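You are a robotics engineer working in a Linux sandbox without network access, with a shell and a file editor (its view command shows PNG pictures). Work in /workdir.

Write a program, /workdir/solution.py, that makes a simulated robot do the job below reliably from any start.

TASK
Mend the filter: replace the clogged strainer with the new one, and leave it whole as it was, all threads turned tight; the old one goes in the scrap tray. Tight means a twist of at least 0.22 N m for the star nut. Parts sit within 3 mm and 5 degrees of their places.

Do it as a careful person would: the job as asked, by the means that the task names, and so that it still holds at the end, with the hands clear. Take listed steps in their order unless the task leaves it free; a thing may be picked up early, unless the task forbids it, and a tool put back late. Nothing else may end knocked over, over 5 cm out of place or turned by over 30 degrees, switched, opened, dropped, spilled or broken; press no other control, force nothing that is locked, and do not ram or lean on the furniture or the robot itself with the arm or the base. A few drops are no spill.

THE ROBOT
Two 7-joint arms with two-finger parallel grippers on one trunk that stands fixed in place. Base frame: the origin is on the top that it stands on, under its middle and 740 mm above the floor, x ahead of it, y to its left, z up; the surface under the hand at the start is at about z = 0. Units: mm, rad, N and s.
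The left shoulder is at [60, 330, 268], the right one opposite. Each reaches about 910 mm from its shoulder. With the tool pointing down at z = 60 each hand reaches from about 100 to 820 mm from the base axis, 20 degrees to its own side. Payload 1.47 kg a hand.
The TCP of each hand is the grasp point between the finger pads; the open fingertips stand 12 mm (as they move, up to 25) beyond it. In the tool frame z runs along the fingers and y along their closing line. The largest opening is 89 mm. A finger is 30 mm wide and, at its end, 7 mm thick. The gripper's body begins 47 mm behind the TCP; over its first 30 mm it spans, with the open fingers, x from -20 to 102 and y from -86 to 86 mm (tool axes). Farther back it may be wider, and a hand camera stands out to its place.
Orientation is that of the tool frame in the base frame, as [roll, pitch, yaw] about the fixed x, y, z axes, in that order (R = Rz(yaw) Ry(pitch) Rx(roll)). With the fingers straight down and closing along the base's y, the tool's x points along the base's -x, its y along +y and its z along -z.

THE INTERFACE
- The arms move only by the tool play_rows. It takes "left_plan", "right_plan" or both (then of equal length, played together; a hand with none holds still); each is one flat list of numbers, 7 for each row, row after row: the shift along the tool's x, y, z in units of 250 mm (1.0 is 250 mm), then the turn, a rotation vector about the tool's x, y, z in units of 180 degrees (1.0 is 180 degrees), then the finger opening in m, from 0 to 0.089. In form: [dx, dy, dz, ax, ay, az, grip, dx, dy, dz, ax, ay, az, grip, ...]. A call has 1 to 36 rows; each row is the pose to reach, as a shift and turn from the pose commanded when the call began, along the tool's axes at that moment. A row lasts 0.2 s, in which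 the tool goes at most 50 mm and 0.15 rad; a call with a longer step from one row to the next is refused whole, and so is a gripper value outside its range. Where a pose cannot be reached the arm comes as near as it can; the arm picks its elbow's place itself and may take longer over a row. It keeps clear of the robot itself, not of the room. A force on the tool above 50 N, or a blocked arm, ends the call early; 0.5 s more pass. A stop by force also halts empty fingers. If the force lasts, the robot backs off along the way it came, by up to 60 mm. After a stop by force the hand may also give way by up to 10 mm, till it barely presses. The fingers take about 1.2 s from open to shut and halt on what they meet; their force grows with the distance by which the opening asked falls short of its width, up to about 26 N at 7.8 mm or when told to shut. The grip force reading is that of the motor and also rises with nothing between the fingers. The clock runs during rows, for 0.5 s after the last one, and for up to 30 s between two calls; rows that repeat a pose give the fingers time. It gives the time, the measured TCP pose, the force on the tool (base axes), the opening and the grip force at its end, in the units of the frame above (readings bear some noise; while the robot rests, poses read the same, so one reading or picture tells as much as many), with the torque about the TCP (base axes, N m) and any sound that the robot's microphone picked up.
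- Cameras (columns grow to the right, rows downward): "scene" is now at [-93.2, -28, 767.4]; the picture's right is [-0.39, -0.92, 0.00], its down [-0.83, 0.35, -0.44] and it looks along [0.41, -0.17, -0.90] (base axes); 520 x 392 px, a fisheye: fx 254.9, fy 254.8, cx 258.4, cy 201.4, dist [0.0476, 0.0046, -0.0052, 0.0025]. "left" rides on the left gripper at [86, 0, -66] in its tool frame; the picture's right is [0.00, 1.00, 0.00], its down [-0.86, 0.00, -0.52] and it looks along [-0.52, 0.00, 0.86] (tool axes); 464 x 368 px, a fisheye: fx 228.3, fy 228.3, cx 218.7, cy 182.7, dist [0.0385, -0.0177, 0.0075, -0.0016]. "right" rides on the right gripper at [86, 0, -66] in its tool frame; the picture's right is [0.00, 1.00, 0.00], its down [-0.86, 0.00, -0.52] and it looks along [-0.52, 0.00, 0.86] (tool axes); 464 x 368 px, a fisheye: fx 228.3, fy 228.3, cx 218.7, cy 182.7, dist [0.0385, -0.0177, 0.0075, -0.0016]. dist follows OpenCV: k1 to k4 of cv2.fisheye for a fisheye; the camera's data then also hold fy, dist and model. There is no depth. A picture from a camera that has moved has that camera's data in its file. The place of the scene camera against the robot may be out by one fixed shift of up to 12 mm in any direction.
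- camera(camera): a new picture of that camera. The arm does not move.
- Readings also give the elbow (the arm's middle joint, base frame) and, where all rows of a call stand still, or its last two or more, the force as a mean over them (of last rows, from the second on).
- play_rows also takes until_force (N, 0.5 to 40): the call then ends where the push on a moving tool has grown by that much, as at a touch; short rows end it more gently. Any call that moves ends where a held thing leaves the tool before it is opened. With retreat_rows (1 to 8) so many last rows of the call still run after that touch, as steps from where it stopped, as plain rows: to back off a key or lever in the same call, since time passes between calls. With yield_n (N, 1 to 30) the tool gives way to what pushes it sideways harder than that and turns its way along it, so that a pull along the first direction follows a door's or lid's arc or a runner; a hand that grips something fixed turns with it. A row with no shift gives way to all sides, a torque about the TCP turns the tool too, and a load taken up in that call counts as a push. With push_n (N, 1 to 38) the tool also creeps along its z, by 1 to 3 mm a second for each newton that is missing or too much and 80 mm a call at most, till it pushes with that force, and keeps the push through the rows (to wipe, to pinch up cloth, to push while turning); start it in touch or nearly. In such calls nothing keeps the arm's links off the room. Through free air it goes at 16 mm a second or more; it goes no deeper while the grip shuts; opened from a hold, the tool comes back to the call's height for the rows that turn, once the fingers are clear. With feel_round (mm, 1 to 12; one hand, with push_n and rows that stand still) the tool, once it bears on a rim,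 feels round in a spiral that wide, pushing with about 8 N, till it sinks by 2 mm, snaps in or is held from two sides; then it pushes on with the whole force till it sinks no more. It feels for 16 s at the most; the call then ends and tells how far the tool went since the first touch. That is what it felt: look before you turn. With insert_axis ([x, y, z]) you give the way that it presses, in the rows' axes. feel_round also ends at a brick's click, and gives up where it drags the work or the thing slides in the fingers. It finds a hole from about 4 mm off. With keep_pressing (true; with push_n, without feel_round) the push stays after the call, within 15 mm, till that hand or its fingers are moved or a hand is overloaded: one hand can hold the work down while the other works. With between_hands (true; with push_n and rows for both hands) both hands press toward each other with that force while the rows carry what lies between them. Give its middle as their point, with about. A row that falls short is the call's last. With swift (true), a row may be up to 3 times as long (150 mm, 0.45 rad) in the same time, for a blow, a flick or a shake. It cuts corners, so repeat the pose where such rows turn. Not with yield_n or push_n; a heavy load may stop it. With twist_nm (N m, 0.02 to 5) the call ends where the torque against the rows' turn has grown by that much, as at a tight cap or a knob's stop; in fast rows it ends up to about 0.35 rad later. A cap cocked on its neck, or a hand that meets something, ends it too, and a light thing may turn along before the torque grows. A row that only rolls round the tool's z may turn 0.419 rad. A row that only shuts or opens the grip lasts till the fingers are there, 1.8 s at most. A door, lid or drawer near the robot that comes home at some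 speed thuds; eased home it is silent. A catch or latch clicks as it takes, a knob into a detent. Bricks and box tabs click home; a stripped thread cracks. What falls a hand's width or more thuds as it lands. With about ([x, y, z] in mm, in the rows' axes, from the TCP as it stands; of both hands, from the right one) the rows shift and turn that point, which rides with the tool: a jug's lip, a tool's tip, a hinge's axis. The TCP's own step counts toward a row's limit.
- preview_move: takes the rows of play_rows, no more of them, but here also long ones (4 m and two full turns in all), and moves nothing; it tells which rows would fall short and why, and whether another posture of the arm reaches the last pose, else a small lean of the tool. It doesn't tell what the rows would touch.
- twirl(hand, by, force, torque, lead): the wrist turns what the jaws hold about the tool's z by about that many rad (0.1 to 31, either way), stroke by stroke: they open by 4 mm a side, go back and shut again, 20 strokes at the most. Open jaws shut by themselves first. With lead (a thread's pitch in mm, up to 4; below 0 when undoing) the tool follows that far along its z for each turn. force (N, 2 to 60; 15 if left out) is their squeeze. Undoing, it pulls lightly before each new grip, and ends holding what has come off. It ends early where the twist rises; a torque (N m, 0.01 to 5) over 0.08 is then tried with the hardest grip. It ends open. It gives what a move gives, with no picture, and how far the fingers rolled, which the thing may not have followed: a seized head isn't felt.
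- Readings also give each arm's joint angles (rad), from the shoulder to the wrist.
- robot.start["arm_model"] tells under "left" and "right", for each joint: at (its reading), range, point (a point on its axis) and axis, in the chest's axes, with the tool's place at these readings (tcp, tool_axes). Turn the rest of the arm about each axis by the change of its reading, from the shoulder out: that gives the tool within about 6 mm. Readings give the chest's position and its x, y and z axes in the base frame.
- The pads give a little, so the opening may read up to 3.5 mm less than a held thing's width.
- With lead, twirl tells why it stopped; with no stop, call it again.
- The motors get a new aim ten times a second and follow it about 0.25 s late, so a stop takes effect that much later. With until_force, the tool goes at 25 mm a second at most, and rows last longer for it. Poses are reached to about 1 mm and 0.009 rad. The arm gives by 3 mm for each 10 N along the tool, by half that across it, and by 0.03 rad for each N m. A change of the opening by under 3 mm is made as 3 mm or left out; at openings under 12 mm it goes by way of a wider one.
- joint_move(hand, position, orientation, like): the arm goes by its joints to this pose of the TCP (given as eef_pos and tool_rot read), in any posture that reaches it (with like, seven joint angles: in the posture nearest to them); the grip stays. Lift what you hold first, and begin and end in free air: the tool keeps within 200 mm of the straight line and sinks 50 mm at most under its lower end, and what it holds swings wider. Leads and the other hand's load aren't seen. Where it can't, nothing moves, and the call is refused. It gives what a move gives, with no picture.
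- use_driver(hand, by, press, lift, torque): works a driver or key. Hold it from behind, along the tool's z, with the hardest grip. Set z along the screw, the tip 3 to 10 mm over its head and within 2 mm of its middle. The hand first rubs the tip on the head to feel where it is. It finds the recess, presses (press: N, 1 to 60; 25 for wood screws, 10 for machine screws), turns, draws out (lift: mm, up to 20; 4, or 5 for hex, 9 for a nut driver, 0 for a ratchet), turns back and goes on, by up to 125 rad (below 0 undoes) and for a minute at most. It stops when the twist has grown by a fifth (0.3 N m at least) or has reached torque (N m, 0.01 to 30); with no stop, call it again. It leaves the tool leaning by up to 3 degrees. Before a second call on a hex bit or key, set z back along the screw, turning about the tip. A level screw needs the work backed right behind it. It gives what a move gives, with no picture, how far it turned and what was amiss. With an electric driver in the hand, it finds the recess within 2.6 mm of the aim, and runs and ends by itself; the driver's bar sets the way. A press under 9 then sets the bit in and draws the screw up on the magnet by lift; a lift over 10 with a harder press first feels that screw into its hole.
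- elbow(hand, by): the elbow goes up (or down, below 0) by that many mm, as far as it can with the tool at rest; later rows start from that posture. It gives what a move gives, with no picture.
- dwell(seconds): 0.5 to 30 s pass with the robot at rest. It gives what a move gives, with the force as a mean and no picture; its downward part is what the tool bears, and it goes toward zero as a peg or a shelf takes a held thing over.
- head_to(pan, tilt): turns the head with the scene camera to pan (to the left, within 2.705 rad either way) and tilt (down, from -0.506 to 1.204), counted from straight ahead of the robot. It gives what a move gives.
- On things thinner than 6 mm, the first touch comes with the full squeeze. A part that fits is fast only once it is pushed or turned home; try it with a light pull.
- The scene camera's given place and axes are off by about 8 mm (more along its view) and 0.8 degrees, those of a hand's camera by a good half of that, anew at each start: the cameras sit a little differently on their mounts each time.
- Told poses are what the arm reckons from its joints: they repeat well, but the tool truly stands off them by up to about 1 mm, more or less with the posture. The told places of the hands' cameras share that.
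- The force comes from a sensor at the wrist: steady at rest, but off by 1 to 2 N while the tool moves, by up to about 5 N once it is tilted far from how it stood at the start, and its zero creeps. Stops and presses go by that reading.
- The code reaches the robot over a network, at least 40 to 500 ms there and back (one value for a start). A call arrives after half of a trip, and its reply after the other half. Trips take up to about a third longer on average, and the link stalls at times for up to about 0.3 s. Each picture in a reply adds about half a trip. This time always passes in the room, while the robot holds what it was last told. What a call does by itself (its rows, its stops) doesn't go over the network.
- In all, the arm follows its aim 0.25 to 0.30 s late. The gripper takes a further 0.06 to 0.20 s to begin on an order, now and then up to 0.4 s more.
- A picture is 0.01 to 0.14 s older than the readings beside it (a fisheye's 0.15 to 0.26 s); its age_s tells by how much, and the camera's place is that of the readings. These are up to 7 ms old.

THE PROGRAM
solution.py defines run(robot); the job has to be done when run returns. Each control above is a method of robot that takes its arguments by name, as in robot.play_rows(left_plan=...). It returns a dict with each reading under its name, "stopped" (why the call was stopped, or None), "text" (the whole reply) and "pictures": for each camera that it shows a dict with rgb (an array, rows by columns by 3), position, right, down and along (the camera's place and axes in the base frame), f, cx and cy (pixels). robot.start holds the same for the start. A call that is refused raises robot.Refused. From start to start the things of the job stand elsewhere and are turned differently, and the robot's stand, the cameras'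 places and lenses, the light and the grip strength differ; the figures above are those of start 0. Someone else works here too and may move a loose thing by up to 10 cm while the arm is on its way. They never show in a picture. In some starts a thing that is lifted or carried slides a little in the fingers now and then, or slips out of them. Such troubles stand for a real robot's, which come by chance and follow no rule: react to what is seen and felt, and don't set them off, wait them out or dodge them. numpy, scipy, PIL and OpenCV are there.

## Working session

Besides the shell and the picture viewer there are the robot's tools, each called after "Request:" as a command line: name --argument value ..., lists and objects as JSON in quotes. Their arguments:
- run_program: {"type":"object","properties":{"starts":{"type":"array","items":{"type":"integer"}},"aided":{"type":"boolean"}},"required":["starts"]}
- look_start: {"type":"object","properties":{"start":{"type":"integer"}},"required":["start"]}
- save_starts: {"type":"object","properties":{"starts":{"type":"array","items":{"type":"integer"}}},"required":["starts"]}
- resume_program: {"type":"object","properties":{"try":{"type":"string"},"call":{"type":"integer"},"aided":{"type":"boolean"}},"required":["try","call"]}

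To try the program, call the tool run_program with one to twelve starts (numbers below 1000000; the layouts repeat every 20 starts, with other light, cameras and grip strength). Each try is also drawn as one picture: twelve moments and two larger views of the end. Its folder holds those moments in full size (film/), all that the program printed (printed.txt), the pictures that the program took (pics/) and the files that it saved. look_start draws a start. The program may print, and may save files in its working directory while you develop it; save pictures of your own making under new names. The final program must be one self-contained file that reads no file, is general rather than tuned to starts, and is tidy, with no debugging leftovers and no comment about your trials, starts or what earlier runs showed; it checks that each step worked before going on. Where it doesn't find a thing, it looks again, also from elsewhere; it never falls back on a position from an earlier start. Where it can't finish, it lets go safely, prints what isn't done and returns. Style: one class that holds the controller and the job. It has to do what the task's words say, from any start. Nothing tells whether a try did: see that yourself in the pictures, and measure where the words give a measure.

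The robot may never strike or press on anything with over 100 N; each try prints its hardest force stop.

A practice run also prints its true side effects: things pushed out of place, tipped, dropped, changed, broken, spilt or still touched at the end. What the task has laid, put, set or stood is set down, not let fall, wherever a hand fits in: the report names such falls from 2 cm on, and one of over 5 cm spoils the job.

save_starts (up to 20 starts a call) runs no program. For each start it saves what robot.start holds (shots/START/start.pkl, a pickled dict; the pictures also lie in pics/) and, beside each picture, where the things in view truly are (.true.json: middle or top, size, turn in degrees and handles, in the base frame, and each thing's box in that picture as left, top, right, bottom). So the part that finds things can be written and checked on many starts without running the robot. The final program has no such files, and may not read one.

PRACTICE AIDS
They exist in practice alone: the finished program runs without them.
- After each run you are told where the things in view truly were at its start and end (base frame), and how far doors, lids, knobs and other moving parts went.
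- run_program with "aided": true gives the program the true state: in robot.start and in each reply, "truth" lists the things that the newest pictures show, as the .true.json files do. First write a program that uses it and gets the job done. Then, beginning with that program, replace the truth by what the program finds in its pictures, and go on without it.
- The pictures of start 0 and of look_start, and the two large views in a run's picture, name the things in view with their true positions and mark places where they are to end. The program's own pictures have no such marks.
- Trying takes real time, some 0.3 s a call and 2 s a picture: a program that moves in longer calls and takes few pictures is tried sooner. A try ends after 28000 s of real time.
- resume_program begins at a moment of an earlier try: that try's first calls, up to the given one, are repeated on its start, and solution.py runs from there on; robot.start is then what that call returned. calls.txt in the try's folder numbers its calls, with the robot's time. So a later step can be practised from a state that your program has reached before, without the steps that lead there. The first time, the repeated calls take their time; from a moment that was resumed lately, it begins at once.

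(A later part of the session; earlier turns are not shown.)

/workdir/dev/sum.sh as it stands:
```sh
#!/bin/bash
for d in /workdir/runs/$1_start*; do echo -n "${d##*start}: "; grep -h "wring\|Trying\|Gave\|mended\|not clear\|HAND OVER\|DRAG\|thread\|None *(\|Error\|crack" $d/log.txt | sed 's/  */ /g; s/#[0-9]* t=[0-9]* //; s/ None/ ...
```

Request:
run_program --starts '[113,120,121,122,123,124,125,126,127,128,129,130]'

```text
start 113: the program ran to its end; ended at 577 s after 337 calls; force stops 0; side effects: none; picture: runs/037_start113/film.png
truly, at the start (base frame, mm): strainer middle [348.0, 255.0, 36.0], turned 99.0 degrees; filter dome middle [290.0, 150.0, 85.0], turned -90.0 degrees; star nut middle [290.0, 150.0, 139.0], turned -90.0 degrees; clogged strainer middle [290.0, 150.0, 76.0], turned -90.0 degrees; scrap top [320.0, -210.0, 4.0], turned -90.0 degrees; leaflet middle [540.0, 20.0, 133.0], turned -88.0 degrees; scrap tray middle [320.0, -210.0, 18.0], turned -90.0 degrees
truly, at the end (base frame, mm): strainer middle [290.0, 150.0, 76.0], turned 91.0 degrees; filter dome middle [289.0, 149.0, 85.0], turned -97.0 degrees; star nut middle [290.0, 150.0, 139.0], turned -128.0 degrees; clogged strainer middle [323.0, -204.0, 40.0], turned -90.0 degrees; scrap top [320.0, -210.0, 4.0], turned -90.0 degrees; scrap tray middle [320.0, -210.0, 18.0], turned -90.0 degrees

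start 120: the program ran to its end; ended at 787 s after 402 calls; force stops 0; side effects: none; picture: runs/037_start120/film.png
truly, at the start (base frame, mm): strainer middle [101.0, 130.0, 36.0], turned -90.0 degrees; filter dome middle [240.0, 50.0, 85.0], turned -90.0 degrees; star nut middle [240.0, 50.0, 139.0], turned -90.0 degrees; clogged strainer middle [240.0, 50.0, 76.0], turned -90.0 degrees; scrap top [270.0, -310.0, 4.0], turned -90.0 degrees; leaflet middle [512.0, 32.0, 133.0], turned -89.0 degrees; scrap tray middle [270.0, -310.0, 18.0], turned -90.0 degrees
truly, at the end (base frame, mm): strainer middle [240.0, 50.0, 76.0], turned -90.0 degrees; filter dome middle [239.0, 50.0, 85.0], turned 14.0 degrees; star nut middle [240.0, 50.0, 139.0], turned -112.0 degrees; clogged strainer middle [269.0, -307.0, 40.0], turned -113.0 degrees; scrap top [270.0, -310.0, 4.0], turned -90.0 degrees; scrap tray middle [270.0, -310.0, 18.0], turned -90.0 degrees; parts tub middle [550.0, 500.0, 35.0], turned -3.0 degrees

start 121: the program ran to its end; ended at 651 s after 317 calls; force stops 0; side effects: none; picture: runs/037_start121/film.png
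truly, at the start (base frame, mm): strainer middle [233.0, 225.0, 36.0], turned 27.0 degrees; filter dome middle [290.0, 100.0, 85.0], turned -90.0 degrees; star nut middle [290.0, 100.0, 139.0], turned -90.0 degrees; clogged strainer middle [290.0, 100.0, 76.0], turned -90.0 degrees; scrap top [320.0, -260.0, 4.0], turned -90.0 degrees; leaflet middle [485.0, 185.0, 133.0], turned -94.0 degrees; scrap tray middle [320.0, -260.0, 18.0], turned -90.0 degrees
truly, at the end (base frame, mm): strainer middle [289.0, 100.0, 76.0], turned 26.0 degrees; filter dome middle [290.0, 99.0, 85.0], turned -90.0 degrees; star nut middle [290.0, 100.0, 139.0], turned -113.0 degrees; clogged strainer middle [314.0, -260.0, 40.0], turned -98.0 degrees; scrap top [320.0, -260.0, 4.0], turned -90.0 degrees; scrap tray middle [320.0, -260.0, 18.0], turned -90.0 degrees; leaflet middle [485.0, 185.0, 133.0], turned -94.0 degrees

start 122: the program ran to its end; ended at 565 s after 339 calls; force stops 0; side effects: none; picture: runs/037_start122/film.png
truly, at the start (base frame, mm): strainer middle [292.0, 219.0, 36.0], turned -58.0 degrees; filter dome middle [290.0, 100.0, 85.0], turned -90.0 degrees; star nut middle [290.0, 100.0, 139.0], turned -90.0 degrees; clogged strainer middle [290.0, 100.0, 76.0], turned -90.0 degrees; scrap top [320.0, -260.0, 4.0], turned -90.0 degrees; leaflet middle [548.0, 149.0, 133.0], turned -96.0 degrees; scrap tray middle [320.0, -260.0, 18.0], turned -90.0 degrees
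truly, at the end (base frame, mm): strainer middle [290.0, 101.0, 76.0], turned -58.0 degrees; filter dome middle [290.0, 100.0, 85.0], turned -90.0 degrees; star nut middle [290.0, 100.0, 139.0], turned -109.0 degrees; clogged strainer middle [322.0, -250.0, 40.0], turned -96.0 degrees; scrap top [320.0, -260.0, 4.0], turned -90.0 degrees; scrap tray middle [320.0, -260.0, 18.0], turned -90.0 degrees; parts tub middle [600.0, 550.0, 35.0], turned -3.0 degrees

start 123: the program ran to its end; ended at 767 s after 466 calls; force stops 0; side effects: none; picture: runs/037_start123/film.png
truly, at the start (base frame, mm): strainer middle [228.0, 285.0, 36.0], turned -179.0 degrees; filter dome middle [290.0, 200.0, 85.0], turned -90.0 degrees; star nut middle [290.0, 200.0, 139.0], turned -90.0 degrees; clogged strainer middle [290.0, 200.0, 76.0], turned -90.0 degrees; scrap top [320.0, -160.0, 4.0], turned -90.0 degrees; leaflet middle [490.0, 242.0, 133.0], turned -81.0 degrees; scrap tray middle [320.0, -160.0, 18.0], turned -90.0 degrees
truly, at the end (base frame, mm): strainer middle [290.0, 200.0, 76.0], turned 135.0 degrees; filter dome middle [289.0, 200.0, 85.0], turned -89.0 degrees; star nut middle [290.0, 200.0, 139.0], turned -119.0 degrees; clogged strainer middle [320.0, -155.0, 40.0], turned -90.0 degrees; scrap top [320.0, -160.0, 4.0], turned -90.0 degrees; leaflet middle [490.0, 242.0, 133.0], turned -81.0 degrees; scrap tray middle [320.0, -160.0, 18.0], turned -90.0 degrees

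start 124: the program ran to its end; ended at 462 s after 272 calls; force stops 0; side effects: none; picture: runs/037_start124/film.png
truly, at the start (base frame, mm): strainer middle [151.0, 225.0, 36.0], turned 145.0 degrees; filter dome middle [290.0, 50.0, 85.0], turned -90.0 degrees; star nut middle [290.0, 50.0, 139.0], turned -90.0 degrees; clogged strainer middle [290.0, 50.0, 76.0], turned -90.0 degrees; scrap top [320.0, -310.0, 4.0], turned -90.0 degrees; leaflet middle [532.0, 19.0, 133.0], turned -74.0 degrees; scrap tray middle [320.0, -310.0, 18.0], turned -90.0 degrees
truly, at the end (base frame, mm): strainer middle [198.0, 294.0, 36.0], turned 145.0 degrees; filter dome middle [360.0, -110.0, 45.0], turned -90.0 degrees; star nut middle [140.0, 10.0, 9.0], turned 113.0 degrees; clogged strainer middle [321.0, -304.0, 40.0], turned -108.0 degrees; scrap top [320.0, -310.0, 4.0], turned -90.0 degrees; scrap tray middle [320.0, -310.0, 18.0], turned -90.0 degrees; parts tub middle [600.0, 500.0, 35.0], turned -3.0 degrees

start 125: the program ran to its end; ended at 539 s after 318 calls; force stops 0; side effects: none; picture: runs/037_start125/film.png
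truly, at the start (base frame, mm): strainer middle [185.0, 99.0, 36.0], turned -51.0 degrees; filter dome middle [240.0, 200.0, 85.0], turned -90.0 degrees; star nut middle [240.0, 200.0, 139.0], turned -90.0 degrees; clogged strainer middle [240.0, 200.0, 76.0], turned -90.0 degrees; scrap top [270.0, -160.0, 4.0], turned -90.0 degrees; leaflet middle [425.0, 229.0, 133.0], turned -84.0 degrees; parts tub middle [550.0, 650.0, 35.0], turned -3.0 degrees
truly, at the end (base frame, mm): strainer middle [240.0, 200.0, 76.0], turned -48.0 degrees; filter dome middle [241.0, 199.0, 85.0], turned -90.0 degrees; star nut middle [240.0, 200.0, 139.0], turned -115.0 degrees; clogged strainer middle [283.0, -145.0, 40.0], turned -90.0 degrees; scrap top [270.0, -160.0, 4.0], turned -90.0 degrees; leaflet middle [425.0, 229.0, 133.0], turned -84.0 degrees; scrap tray middle [270.0, -160.0, 18.0], turned -90.0 degrees

start 126: the program ran to its end; ended at 579 s after 317 calls; force stops 0; side effects: none; picture: runs/037_start126/film.png
truly, at the start (base frame, mm): strainer middle [370.0, 62.0, 36.0], turned -60.0 degrees; filter dome middle [290.0, 100.0, 85.0], turned -90.0 degrees; star nut middle [290.0, 100.0, 139.0], turned -90.0 degrees; clogged strainer middle [290.0, 100.0, 76.0], turned -90.0 degrees; scrap top [320.0, -260.0, 4.0], turned -90.0 degrees; leaflet middle [551.0, 172.0, 133.0], turned -85.0 degrees; scrap tray middle [320.0, -260.0, 18.0], turned -90.0 degrees
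truly, at the end (base frame, mm): strainer middle [290.0, 100.0, 76.0], turned 180.0 degrees; filter dome middle [290.0, 100.0, 85.0], turned -90.0 degrees; star nut middle [290.0, 100.0, 139.0], turned -132.0 degrees; clogged strainer middle [327.0, -255.0, 40.0], turned -97.0 degrees; scrap top [320.0, -260.0, 4.0], turned -90.0 degrees; scrap tray middle [320.0, -260.0, 18.0], turned -90.0 degrees

start 127: the program ran to its end; ended at 637 s after 368 calls; force stops 0; side effects: none; picture: runs/037_start127/film.png
truly, at the start (base frame, mm): strainer middle [254.0, 355.0, 36.0], turned 79.0 degrees; filter dome middle [240.0, 200.0, 85.0], turned -90.0 degrees; star nut middle [240.0, 200.0, 139.0], turned -90.0 degrees; clogged strainer middle [240.0, 200.0, 76.0], turned -90.0 degrees; scrap top [270.0, -160.0, 4.0], turned -90.0 degrees; leaflet middle [448.0, 191.0, 133.0], turned -81.0 degrees; scrap tray middle [270.0, -160.0, 18.0], turned -90.0 degrees
truly, at the end (base frame, mm): strainer middle [240.0, 200.0, 76.0], turned 48.0 degrees; filter dome middle [240.0, 200.0, 85.0], turned -90.0 degrees; star nut middle [240.0, 200.0, 139.0], turned -179.0 degrees; clogged strainer middle [271.0, -152.0, 22.0], turned 90.0 degrees; scrap top [270.0, -160.0, 4.0], turned -90.0 degrees; leaflet middle [448.0, 191.0, 133.0], turned -81.0 degrees; scrap tray middle [270.0, -160.0, 18.0], turned -90.0 degrees

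start 128: the program ran to its end; ended at 552 s after 327 calls; force stops 0; side effects: none; picture: runs/037_start128/film.png
truly, at the start (base frame, mm): strainer middle [247.0, 309.0, 36.0], turned 20.0 degrees; filter dome middle [290.0, 50.0, 85.0], turned -90.0 degrees; star nut middle [290.0, 50.0, 139.0], turned -90.0 degrees; clogged strainer middle [290.0, 50.0, 76.0], turned -90.0 degrees; scrap top [320.0, -310.0, 4.0], turned -90.0 degrees; leaflet middle [546.0, -2.0, 133.0], turned -80.0 degrees; scrap tray middle [320.0, -310.0, 18.0], turned -90.0 degrees
truly, at the end (base frame, mm): strainer middle [290.0, 50.0, 76.0], turned 4.0 degrees; filter dome middle [289.0, 50.0, 85.0], turned -90.0 degrees; star nut middle [290.0, 50.0, 139.0], turned -108.0 degrees; clogged strainer middle [322.0, -316.0, 40.0], turned -110.0 degrees; scrap top [320.0, -310.0, 4.0], turned -90.0 degrees; scrap tray middle [320.0, -310.0, 18.0], turned -90.0 degrees; parts tub middle [600.0, 500.0, 35.0], turned -3.0 degrees

start 129: the program ran to its end; ended at 654 s after 317 calls; force stops 0; side effects: none; picture: runs/037_start129/film.png
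truly, at the start (base frame, mm): strainer middle [319.0, 186.0, 36.0], turned -100.0 degrees; filter dome middle [290.0, 50.0, 85.0], turned -90.0 degrees; star nut middle [290.0, 50.0, 139.0], turned -90.0 degrees; clogged strainer middle [290.0, 50.0, 76.0], turned -90.0 degrees; scrap top [320.0, -310.0, 4.0], turned -90.0 degrees; leaflet middle [542.0, -53.0, 133.0], turned -98.0 degrees; scrap tray middle [320.0, -310.0, 18.0], turned -90.0 degrees
truly, at the end (base frame, mm): strainer middle [290.0, 50.0, 76.0], turned -101.0 degrees; filter dome middle [289.0, 49.0, 85.0], turned -90.0 degrees; star nut middle [290.0, 50.0, 139.0], turned -130.0 degrees; clogged strainer middle [321.0, -302.0, 40.0], turned -107.0 degrees; scrap top [320.0, -310.0, 4.0], turned -90.0 degrees; scrap tray middle [320.0, -310.0, 18.0], turned -90.0 degrees; parts tub middle [600.0, 500.0, 35.0], turned -3.0 degrees

start 130: the program ran to its end; ended at 652 s after 356 calls; force stops 0; side effects: none; picture: runs/037_start130/film.png
truly, at the start (base frame, mm): strainer middle [155.0, 60.0, 36.0], turned -73.0 degrees; filter dome middle [240.0, 50.0, 85.0], turned -90.0 degrees; star nut middle [240.0, 50.0, 139.0], turned -90.0 degrees; clogged strainer middle [240.0, 50.0, 76.0], turned -90.0 degrees; scrap top [270.0, -310.0, 4.0], turned -90.0 degrees; leaflet middle [483.0, 124.0, 133.0], turned -109.0 degrees; scrap tray middle [270.0, -310.0, 18.0], turned -90.0 degrees
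truly, at the end (base frame, mm): strainer middle [240.0, 49.0, 76.0], turned -74.0 degrees; filter dome middle [240.0, 50.0, 85.0], turned -91.0 degrees; star nut middle [240.0, 50.0, 139.0], turned -116.0 degrees; clogged strainer middle [272.0, -313.0, 40.0], turned -113.0 degrees; scrap top [270.0, -310.0, 4.0], turned -90.0 degrees; scrap tray middle [270.0, -310.0, 18.0], turned -90.0 degrees; parts tub middle [550.0, 500.0, 35.0], turned -3.0 degrees
```

```bash
cd /workdir; dev/sum.sh 037 | cut -c1-330
```

```text
113: thread False False|thread True True|wring 0.437 10 25.4|The filter is mended.|
120: dome slipped.|HAND OVER|thread False False|thread True True|wring 0.398 4 25.7|The filter is mended.|
121: thread False True|wring 0.417 4 24.9|The filter is mended.|
122: thread False True|wring 0.447 14 24.5|The filter is mended.|
123: thread False True|wring 0.512 4 27.6|The filter is mended.|
124: watch new r (0.01, 0.0)|right hand was stopped: out of reach.|right hand was stopped: out of reach.|right hand was stopped: out of reach.|right hand was stopped: out of reach.|right hand was stopped: out of reach.|right hand was stopped: out of reach.|right hand was stopped: out of reach.|right hand was stopped: out of reac
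125: thread False True|wring 0.453 4 28.2|The filter is mended.|
126: thread False True|wring 0.387 10 24.4|The filter is mended.|
127: clogged strainer slipped.|thread False True|wring 0.415 4 26.2|The filter is mended.|
128: thread False False|thread True True|wring 0.427 6 27.9|The filter is mended.|
129: thread False True|wring 0.387 10 23.0|The filter is mended.|
130: dome slipped.|thread False True|wring 0.403 4 28.0|The filter is mended.|
```

```bash
cd /workdir && wc -l src/* && cat src/0_head.py src/1_move.py
```

```text
   99 src/0_head.py
  266 src/1_move.py
  203 src/2_see.py
  309 src/3_find.py
  450 src/4_job.py
 1327 total
"""Mend the glue filter: swap the clogged strainer for the new one and close the filter up tight.

Lengths are in mm, angles in rad, forces in N. A part's pose is a 4 x 4 matrix whose origin is the middle of its
top face and whose z runs up its axis. A hand's aim is [x, y, z, yaw, lean, bank], with the yaw unwrapped.
"""
from types import SimpleNamespace as Record

import cv2
import numpy as np
from scipy.optimize import least_squares
from scipy.spatial.transform import Rotation

SIDE = {'left': 1, 'right': -1}
DOWN = np.diag([-1.0, 1.0, -1.0])
WIDE = 89.0
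ROD_TOP = 141.0
TRAY_FLOOR = 4.0
PITCH = 1.25
TIGHT = 0.22
STROKE = 4.0
LOOKOUT = 235.0
POSTURE = [1.1, -0.5, -0.4, 2.0, -0.2, 1.6, -2.4]
MEETING = np.array([350.0, 0, 345])
UP = np.array([0, 0, 1.0, 0, 0, 0])
SCATTER = np.repeat([1.5, 0.009], 3)

# The map of the bench: its cells' size and the lines of their middles.
CELL = 5
MAP_X, MAP_Y = np.arange(-100, 800, CELL), np.arange(-650, 650, CELL)

# How far a fitted pose may shift along and tilt about its axes: on its end, on its side, askew, between the fingers.
ON_END, ON_SIDE = (10, 10, 0.2, 0.002, 0.002), (0.3, 5, 5, 0.1, 0.01)
ASKEW, HELD = (5, 5, 5, 0.1, 0.1), (0.15, 1, 10, 0.01, 0.3)

# How a part rests, which is also the face of it that looks up.
UPRIGHT, LYING, INVERTED = 1, 0, -1

# How the colour changes outward across a rim.
ANY, LIGHTER, DARKER, WARMER, COOLER = (0, 0, 0), (0.6,) * 3, (-0.6,) * 3, (0.7, 0, -0.7), (-0.7, 0, 0.7)

# seat: height of the top on the filter. core: how far above the middle lies a point that can't be seen through.
# grasp, brim: how far beyond an end the TCP is, alone and when two hands hold.
# rims: radius, level, lobe height, face that shows it, shown from the side, colour change.
# wall: radius and two levels of the plain side. marks, for each way to rest: colour, weight, radius, level.
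PARTS = {
    'nut': Record(
        name='star nut', radius=20, height=18, seat=148, core=0, grasp=9, brim=16.5, wall=None,
        rims=[(6.3, 0, 0, UPRIGHT, False, DARKER), (4, 0, 0, UPRIGHT, False, LIGHTER),
              (18.5, 0, 1.5, UPRIGHT, True, ANY), (18.5, -16.5, 1.5, INVERTED, True, LIGHTER)],
        marks={UPRIGHT: [('light', 1, 5.2, 0), ('light', -1, 11, 0), ('bench', -0.5, 12, 0), ('grey', 0.2, 12, 0)],
               LYING: [('dark', 0.2, 19, -4), ('dark', 0.2, 19, -14), ('ground', -0.5, 19, -9),
                       ('ground', 0.5, 28, -9)],
               INVERTED: [('dark', 0.4, 13, -17), ('ground', -0.5, 13, -17), ('ground', 0.5, 30, -17),
                          ('light', -1.5, 5.2, -18), ('light', 1.5, 12, -17)]}),
    'dome': Record(
        name='dome', radius=28, height=90, seat=130, core=39, grasp=-8, brim=-6, wall=(27.6, -32, -85),
        rims=[(27.7, 0, 0, UPRIGHT, True, ANY), (4.6, -0.3, 0, UPRIGHT, False, ANY),
              (27.8, -12, 0, INVERTED, True, ANY), (9.6, -12.3, 0, INVERTED, False, ANY),
              (28, -90, 0, INVERTED, True, ANY)],
        marks={UPRIGHT: [('grey', 0.5, 12, 0), ('grey', 0.5, 23, 0), ('grey', -0.3, 35, 0), ('blue', -1, 16, 0)],
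               LYING: [('grey', 0.4, 28, -6), ('grey', 0.3, 27, -45), ('grey', 0.3, 27, -80), ('grey', -0.5, 36, -45)],
               INVERTED: [('grey', 0.6, 17, -12), ('grey', 0.4, 17, -90), ('grey', -0.3, 35, -90)]}),
    'new': Record(
        name='new strainer', radius=19, height=72, seat=112, core=0, grasp=0, brim=-2, wall=(18, -30, -60),
        rims=[(19, 0, 0, UPRIGHT, True, WARMER), (9.5, -1.5, 0, UPRIGHT, False, ANY), (19, -8, 0, LYING, True, WARMER),
              (18.5, -64, 0, LYING, True, COOLER), (19, -72, 0, INVERTED, True, WARMER)],
        marks={UPRIGHT: [('blue', 1, 15, 0), ('blue', -0.5, 28, 0)],
               LYING: [('blue', 0.5, 19, -4), ('blue', 0.5, 19, -68), ('blue', -0.5, 18, -36)]}),
    'old': Record(
        name='clogged strainer', radius=19, height=72, seat=112, core=0, grasp=0, brim=-2, wall=(18, -30, -60),
        rims=[(19, 0, 0, UPRIGHT, True, ANY), (9.5, -1.5, 0, UPRIGHT, False, ANY), (19, -8, 0, LYING, True, ANY),
              (18.5, -64, 0, LYING, True, COOLER), (19, -72, 0, INVERTED, True, ANY)],
        marks={UPRIGHT: [('grey', 0.4, 15, 0), ('brass', 0.8, 12, -75)],
               LYING: [('grey', 0.3, 19, -4), ('grey', 0.3, 19, -68), ('brass', 0.6, 18, -52)]}),
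}
FILTER = Record(marks={UPRIGHT: [('dark', 1, 12, 0), ('grey', 1, 42, -142), ('bench', 1, 100, -148)]})


class FilterMender:
    """The controller of both arms and the job that they do."""

    def __init__(self, robot):
        self.robot = robot
        self.readings = robot.start
        self.aim = {hand: self.measured(hand, 0) for hand in SIDE}
        self.grip = {hand: WIDE for hand in SIDE}
        self.mount = {camera: np.zeros(6) for camera in ('scene', *SIDE)}
        self.bare = np.zeros((len(MAP_X), len(MAP_Y), 2), bool)
        self.fixtures = np.zeros(self.bare.shape[:2])
        self.axis = {}
        self.seats = {}
        self.places = {}
        self.last_seen = {}
        self.slipped = set()
        self.tried = []
        self.tray = None
        self.main = 'left'
        self.held = None

    # ---------------------------------------------------------------- moving

    @classmethod
    def tool(cls, aim):
        """The tool's pose at one aim or at many."""
        aim = np.asarray(aim, float)
        pose = cls.pose(aim[..., :3])
        pose[..., :3, :3] = Rotation.from_euler('ZXY', aim[..., [3, 5, 4]] * [1, 1, -1]).as_matrix() @ DOWN
        return pose

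    def measured(self, hand, near_yaw):
        turn = Rotation.from_euler('xyz', self.readings[hand + '_tool_rot']).as_matrix() @ DOWN
        angles = Rotation.from_matrix(turn).as_euler('ZXY')[[0, 2, 1]] * [1, -1, 1]
        angles[0] += 2 * np.pi * round((near_yaw - angles[0]) / (2 * np.pi))
        return np.append(self.readings[hand + '_eef_pos'], angles)

    def actual(self, hand):
        return self.measured(hand, self.aim[hand][3])

    def force(self, hand):
        return np.array(self.readings.get(hand + '_mean force', self.readings[hand + '_force']))

    def plan(self, hand, aims, grips):
        """The rows that take a hand through these aims."""
        steps = np.linalg.inv(self.tool(self.aim[hand])) @ self.tool(aims)
        turns = Rotation.from_matrix(steps[:, :3, :3]).as_rotvec()
        for before, turn in zip(turns, turns[1:]):
            if np.linalg.norm(turn - before) > np.pi:
                turn *= 1 - 2 * np.pi / np.linalg.norm(turn)
        rows = np.column_stack([steps[:, :3, 3] / 250, turns / np.pi, np.broadcast_to(grips, len(aims)) / 1000])
        return {hand + '_plan': rows.ravel().tolist()}

    def play(self, hand, aims, grips=None, **limits):
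        """Take a hand through the aims. True if it got to the last one, False if a given limit stopped it."""
        aims = np.array(aims)
        grips = np.broadcast_to(self.grip[hand] if grips is None else grips, len(aims))
        for first in range(0, len(aims), 36):
            start, rows = self.aim[hand], aims[first:first + 36]
            self.readings = self.robot.play_rows(**self.plan(hand, rows, grips[first:first + 36]), **limits)
            self.aim[hand], self.grip[hand] = rows[-1].copy(), grips[first + len(rows) - 1]
            actual = self.measured(hand, (start[3] + rows[-1, 3]) / 2)
            miss, way = abs(actual - rows[-1]), (rows[-1] - start)[:3]
            if self.readings['stopped'] or miss[:3].max() > 6 + 0.02 * np.linalg.norm(way) or miss[3:].max() > 0.08:
                self.aim[hand] = actual
                if 'until_force' in limits and way.any() and miss[3:].max() < 0.03:
                    self.aim[hand] = start + (rows[-1] - start) * ((actual - start)[:3] @ way) / (way @ way)
                self.check_hold(hand)
                if limits:
                    return False
                raise InterruptedError(f"the {hand} hand was stopped: {self.readings['stopped'] or 'out of reach'}")
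            self.check_hold(hand)
        return True

    def settle(self, hand):
        """Draw the aim toward the measured pose, which scatters about it, so that relative moves don't drift."""
        miss = self.actual(hand) - self.aim[hand]
        self.aim[hand] += miss - 0.7 * np.clip(miss, -SCATTER, SCATTER)

    def check_hold(self, hand):
        if self.held and self.held.hand == hand:
            left = 'left the' in (self.readings['stopped'] or '')
            if left or self.readings[hand + '_finger_gap'] < 12:
                part, self.held = self.held.part, None
                self.last_seen[part] = self.actual(hand)[:2]
                self.slipped.add(part)
                raise InterruptedError(f'the {PARTS[part].name} slipped out of the fingers')

    @staticmethod
    def line(start, goal, step=45):
        """Aims along a straight move, each within a row's reach of the one before."""
        change = abs(goal - start)
        count = max(np.linalg.norm(change[:3]) / step, change[3:].sum() / (0.14 if change[:2].any() else 0.13), 1)
        return np.linspace(start, goal, int(np.ceil(count)) + 1)[1:]

    def move(self, hand, goal, step=45, **limits):
        return self.play(hand, self.line(self.aim[hand], goal, step), **limits)

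    def rise(self, hand, by, step=45, **limits):
        return self.move(hand, self.aim[hand] + by * UP, step, **limits)

    def set_grip(self, hand, opening):
        self.play(hand, [self.aim[hand]] * 2, opening)

    def rest(self, seconds=0.5):
        self.readings = self.robot.dwell(seconds=seconds)

    @staticmethod
    def polar(hand, place):
        """Distance and heading of one place or many from a hand's shoulder."""
        x, y = place[..., 0] - 60, place[..., 1] - 330 * SIDE[hand]
        return np.hypot(x, y), np.arctan2(y, x)

    def facing(self, hand, place):
        """The aim at a place with the camera toward the robot, as far as the wrist's range lets it be."""
        yaw = SIDE[hand] * max(0, SIDE[hand] * self.polar(hand, np.asarray(place))[1] + 0.4)
        return np.array([*place, yaw, 0, 0], float)

    def route(self, hand, goal):
        """The legs of a way to the goal: up, across above all that stands there and round the shoulder, and down."""
        start = self.aim[hand]
        across = np.linspace(start, goal, 200)
        distance, heading = self.polar(hand, across)
        bulge = np.maximum(min(distance[0], distance[-1], 250) - distance, 0)
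        across[:, :2] += bulge[:, None] * np.column_stack([np.cos(heading), np.sin(heading)])
        lowest = (across[::8, 2] - self.clearance(across[::8], self.hull(hand), self.relief(15))).max() + 10
        across[:, 2] = np.linspace(max(start[2], lowest), max(goal[2], lowest), len(across))
        steps = abs(np.diff(across, axis=0))
        rows = np.append(0, np.maximum(np.linalg.norm(steps[:, :3], axis=1) / 45, steps[:, 3:].sum(1) / 0.14).cumsum())
        marks = np.linspace(0, rows[-1], int(rows[-1]) + 2)[1:]
        legs = [np.column_stack([np.interp(marks, rows, column) for column in across.T])]
        if across[0, 2] > start[2] + 1:
            legs.insert(0, self.line(start, across[0]))
        if across[-1, 2] > goal[2] + 1:
            legs.append(self.line(across[-1], goal))
        else:
            legs[-1][-1] = goal
        return legs

    def reaches(self, hand, goal, *further):
        """Whether a hand can travel to the goal and go on through the further aims, with the other hand away."""
        self.make_way(hand)
        aims = np.vstack(self.route(hand, goal))
        aims = np.vstack([aims[::-1][::max(3, len(aims) // 30 + 1)][::-1], *further])
        try:
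            return 'fall short' not in self.robot.preview_move(**self.plan(hand, aims, self.grip[hand]))['text']
        except self.robot.Refused:
            return False

    def travel(self, hand, goal, opening=None):
        """Go to an aim through free air, after sending the other hand out of the way."""
        self.make_way(hand)
        self.follow(hand, goal, opening)

    def follow(self, hand, goal, opening=None):
        for leg in self.route(hand, goal):
            self.play(hand, leg, opening)
            self.settle(hand)
        elbow = self.readings[hand + '_elbow'][2]
        if elbow < 330:
            self.readings = self.robot.elbow(hand=hand, by=460 - elbow)

    @staticmethod
    def other(hand):
        return 'left' if hand == 'right' else 'right'

    def make_way(self, hand):
        self.withdraw(self.other(hand))

    def home(self, hand):
        return self.facing(hand, (300, 450 * SIDE[hand], 340))

    def is_home(self, hand):
        return np.linalg.norm((self.home(hand) - self.aim[hand])[:3]) < 20

    def withdraw(self, hand):
        if not self.is_home(hand):
            self.follow(hand, self.home(hand), WIDE)

    def unwind(self, hand):
        """Take a hand home by its joints, into the posture that the unwrapped yaws count from."""
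        self.rise(hand, 400 - self.aim[hand][2])
        self.aim[hand] = self.home(hand) + 60 * UP
        turn = Rotation.from_matrix(self.tool(self.aim[hand])[:3, :3]).as_euler('xyz')
        self.readings = self.robot.joint_move(
            hand=hand, position=self.aim[hand][:3].tolist(), orientation=turn.tolist(), like=POSTURE)
        self.move(hand, self.home(hand))

    # ---------------------------------------------------------------- room to move

    def note_bench(self, view):
        """Mark the cells of the map, on the bench and a little above it, that this view shows to be empty."""
        bench = cv2.erode(view.colours['bench'] * (view.rgb.mean(2) > 35), np.ones((3, 3), np.uint8))
        seen = self.sample(bench, self.project(view, self.grid(MAP_X, MAP_Y, [0, 22])))
        self.bare |= seen.reshape(self.bare.shape) > 0.8

    def covered(self):
        return cv2.medianBlur((~self.bare.all(2)).astype(np.uint8), 3)

    @staticmethod
    def within(place, radius):
        return np.hypot(MAP_X[:, None] - place[0], MAP_Y - place[1]) <= radius

    def note_fixtures(self):
        """Keep the heights of the filter's body and of the leaflet behind it, which rises steeply from its front."""
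        axis, covered = self.axis[self.main], self.covered()
        behind = ~self.within(axis, 70) & (MAP_X[:, None] > axis[0]) & (self.tray_depth(MAP_X[:, None], MAP_Y) < -25)
        hidden = cv2.medianBlur((~self.bare[..., 0]).astype(np.uint8), 3)
        big = cv2.morphologyEx(hidden * behind, cv2.MORPH_OPEN, np.ones((15, 15), np.uint8))
        labels = cv2.connectedComponents(big)[1]
        leaflet = big * np.isin(labels, labels[:, abs(MAP_Y - axis[1]) < 150])
        body = self.within(axis, 95) * cv2.morphologyEx(covered, cv2.MORPH_CLOSE, np.ones((3, 3), np.uint8))
        self.fixtures = np.max([2.8 * CELL * leaflet.cumsum(0), 38 * body, 46 * self.within(axis, 40)], 0).clip(0, 270)

    def relief(self, margin, without=None):
        """Heights over the map, widened by a margin. What isn't known is taken to rise steeply from its edge."""
        if not self.axis:
            return np.full(self.fixtures.shape, 270.0)
        axis = self.axis[self.main]
        heights = np.minimum(2.8 * CELL * cv2.distanceTransform(self.covered(), cv2.DIST_L2, 5), 270)
        heights[self.within(axis, 95)] = 0
        for part, pose in self.places.items():
            heights[self.within(pose[:3, 3], PARTS[part].radius + 25) & (heights < 75)] = 0
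        heights = np.maximum(heights, self.fixtures)
        if self.tray is not None:
            depth = self.tray_depth(MAP_X[:, None], MAP_Y)
            heights[depth > -25] = 0
            heights[abs(depth - 4) < 5] = 36
        for part in self.places.keys() - {without}:
            shape, pose = PARTS[part], self.places[part]
            for point in self.spine(part, pose):
                top = point[2] + shape.radius * np.hypot(*pose[:2, 2])
                heights = np.maximum(heights, top * self.within(point, shape.radius))
        if without is None or self.where(without) != 'filter':
            heights = np.maximum(heights, ROD_TOP * self.within(axis, 7))
        size = 2 * round(margin / CELL) + 1
        return cv2.dilate(heights, cv2.getStructuringElement(cv2.MORPH_ELLIPSE, (size, size)))

    def room(self, without=None):
        """How far each cell of the map lies from anything that stands on the bench."""
        return CELL * cv2.distanceTransform((self.relief(0, without) == 0).astype(np.uint8), cv2.DIST_L2, 5)

    def spine(self, part, pose):
        return self.carry(pose, np.outer(np.linspace(0, -PARTS[part].height, 6), [0, 0, 1]))

    @staticmethod
    def boxes(opening):
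        """Opposite corners of boxes round the gripper's camera, body, links and fingers, in the tool's frame."""
        half = opening / 2
        side = np.array([[(40, 0, -137), (105, 50, -47)], [(-40, 0, -137), (40, half + 42, -47)],
                         [(-18, half, -47), (18, half + 36, -14)], [(-15, half, -14), (15, half + 9, 24)]])
        return np.stack([side, side * [1, -1, 1]], 1).reshape(-1, 2, 3)

    def hull(self, hand, opening=None):
        """Points of the gripper and of what it holds, in the tool's frame."""
        held = self.held if self.held and self.held.hand == hand else None
        points = np.vstack([self.grid(*map(np.linspace, one, other, (abs(other - one) / (13, 13, 45)).astype(int) + 2))
                            for one, other in self.boxes(opening or self.readings[hand + '_finger_gap'])])
        if held:
            shape = PARTS[held.part]
            rings = [self.ring(radius, level) for radius in (8, shape.radius - 2) for level in (-2, 2 - shape.height)]
            points = np.vstack([points, self.carry(held.pose, np.vstack(rings))])
        return points

    def clearance(self, aims, hull, heights):
        """How far the hull stays above the heights at one aim or at each of many."""
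        points = self.carry(self.tool(aims), hull)
        return (points[..., 2] - heights[self.cell(points)]).min(-1)

    @staticmethod
    def cell(points):
        return tuple(np.clip(np.rint((points[..., i] - line[0]) / CELL).astype(int), 0, len(line) - 1)
                     for i, line in enumerate((MAP_X, MAP_Y)))

    def choose(self, options, hull, without, lift):
        """The cheapest of the (cost, hand, aim) options that has room and that the arm reaches from above."""
        options = [(cost, hand, aim) for cost, hand, aim in options
                   if 0.2 < SIDE[hand] * (aim[3] - self.polar(hand, aim)[1]) < 2 * np.pi - 0.4]
        aims = np.reshape([aim for _, _, aim in options], (-1, 6))
        tight, easy, roomy = (self.clearance(aims, hull, self.relief(margin, without)) > 0.5 for margin in (0, 5, 20))
        costs = np.array([cost for cost, _, _ in options]) - 8 * easy - 2 * roomy
        for index in [index for index in np.argsort(costs) if tight[index]][:60]:
            _, hand, aim = options[index]
            if self.reaches(hand, aim + lift * UP, aim + lift / 2 * UP, aim, aim - 8 * UP):
                return hand, aim
        return None, None
```

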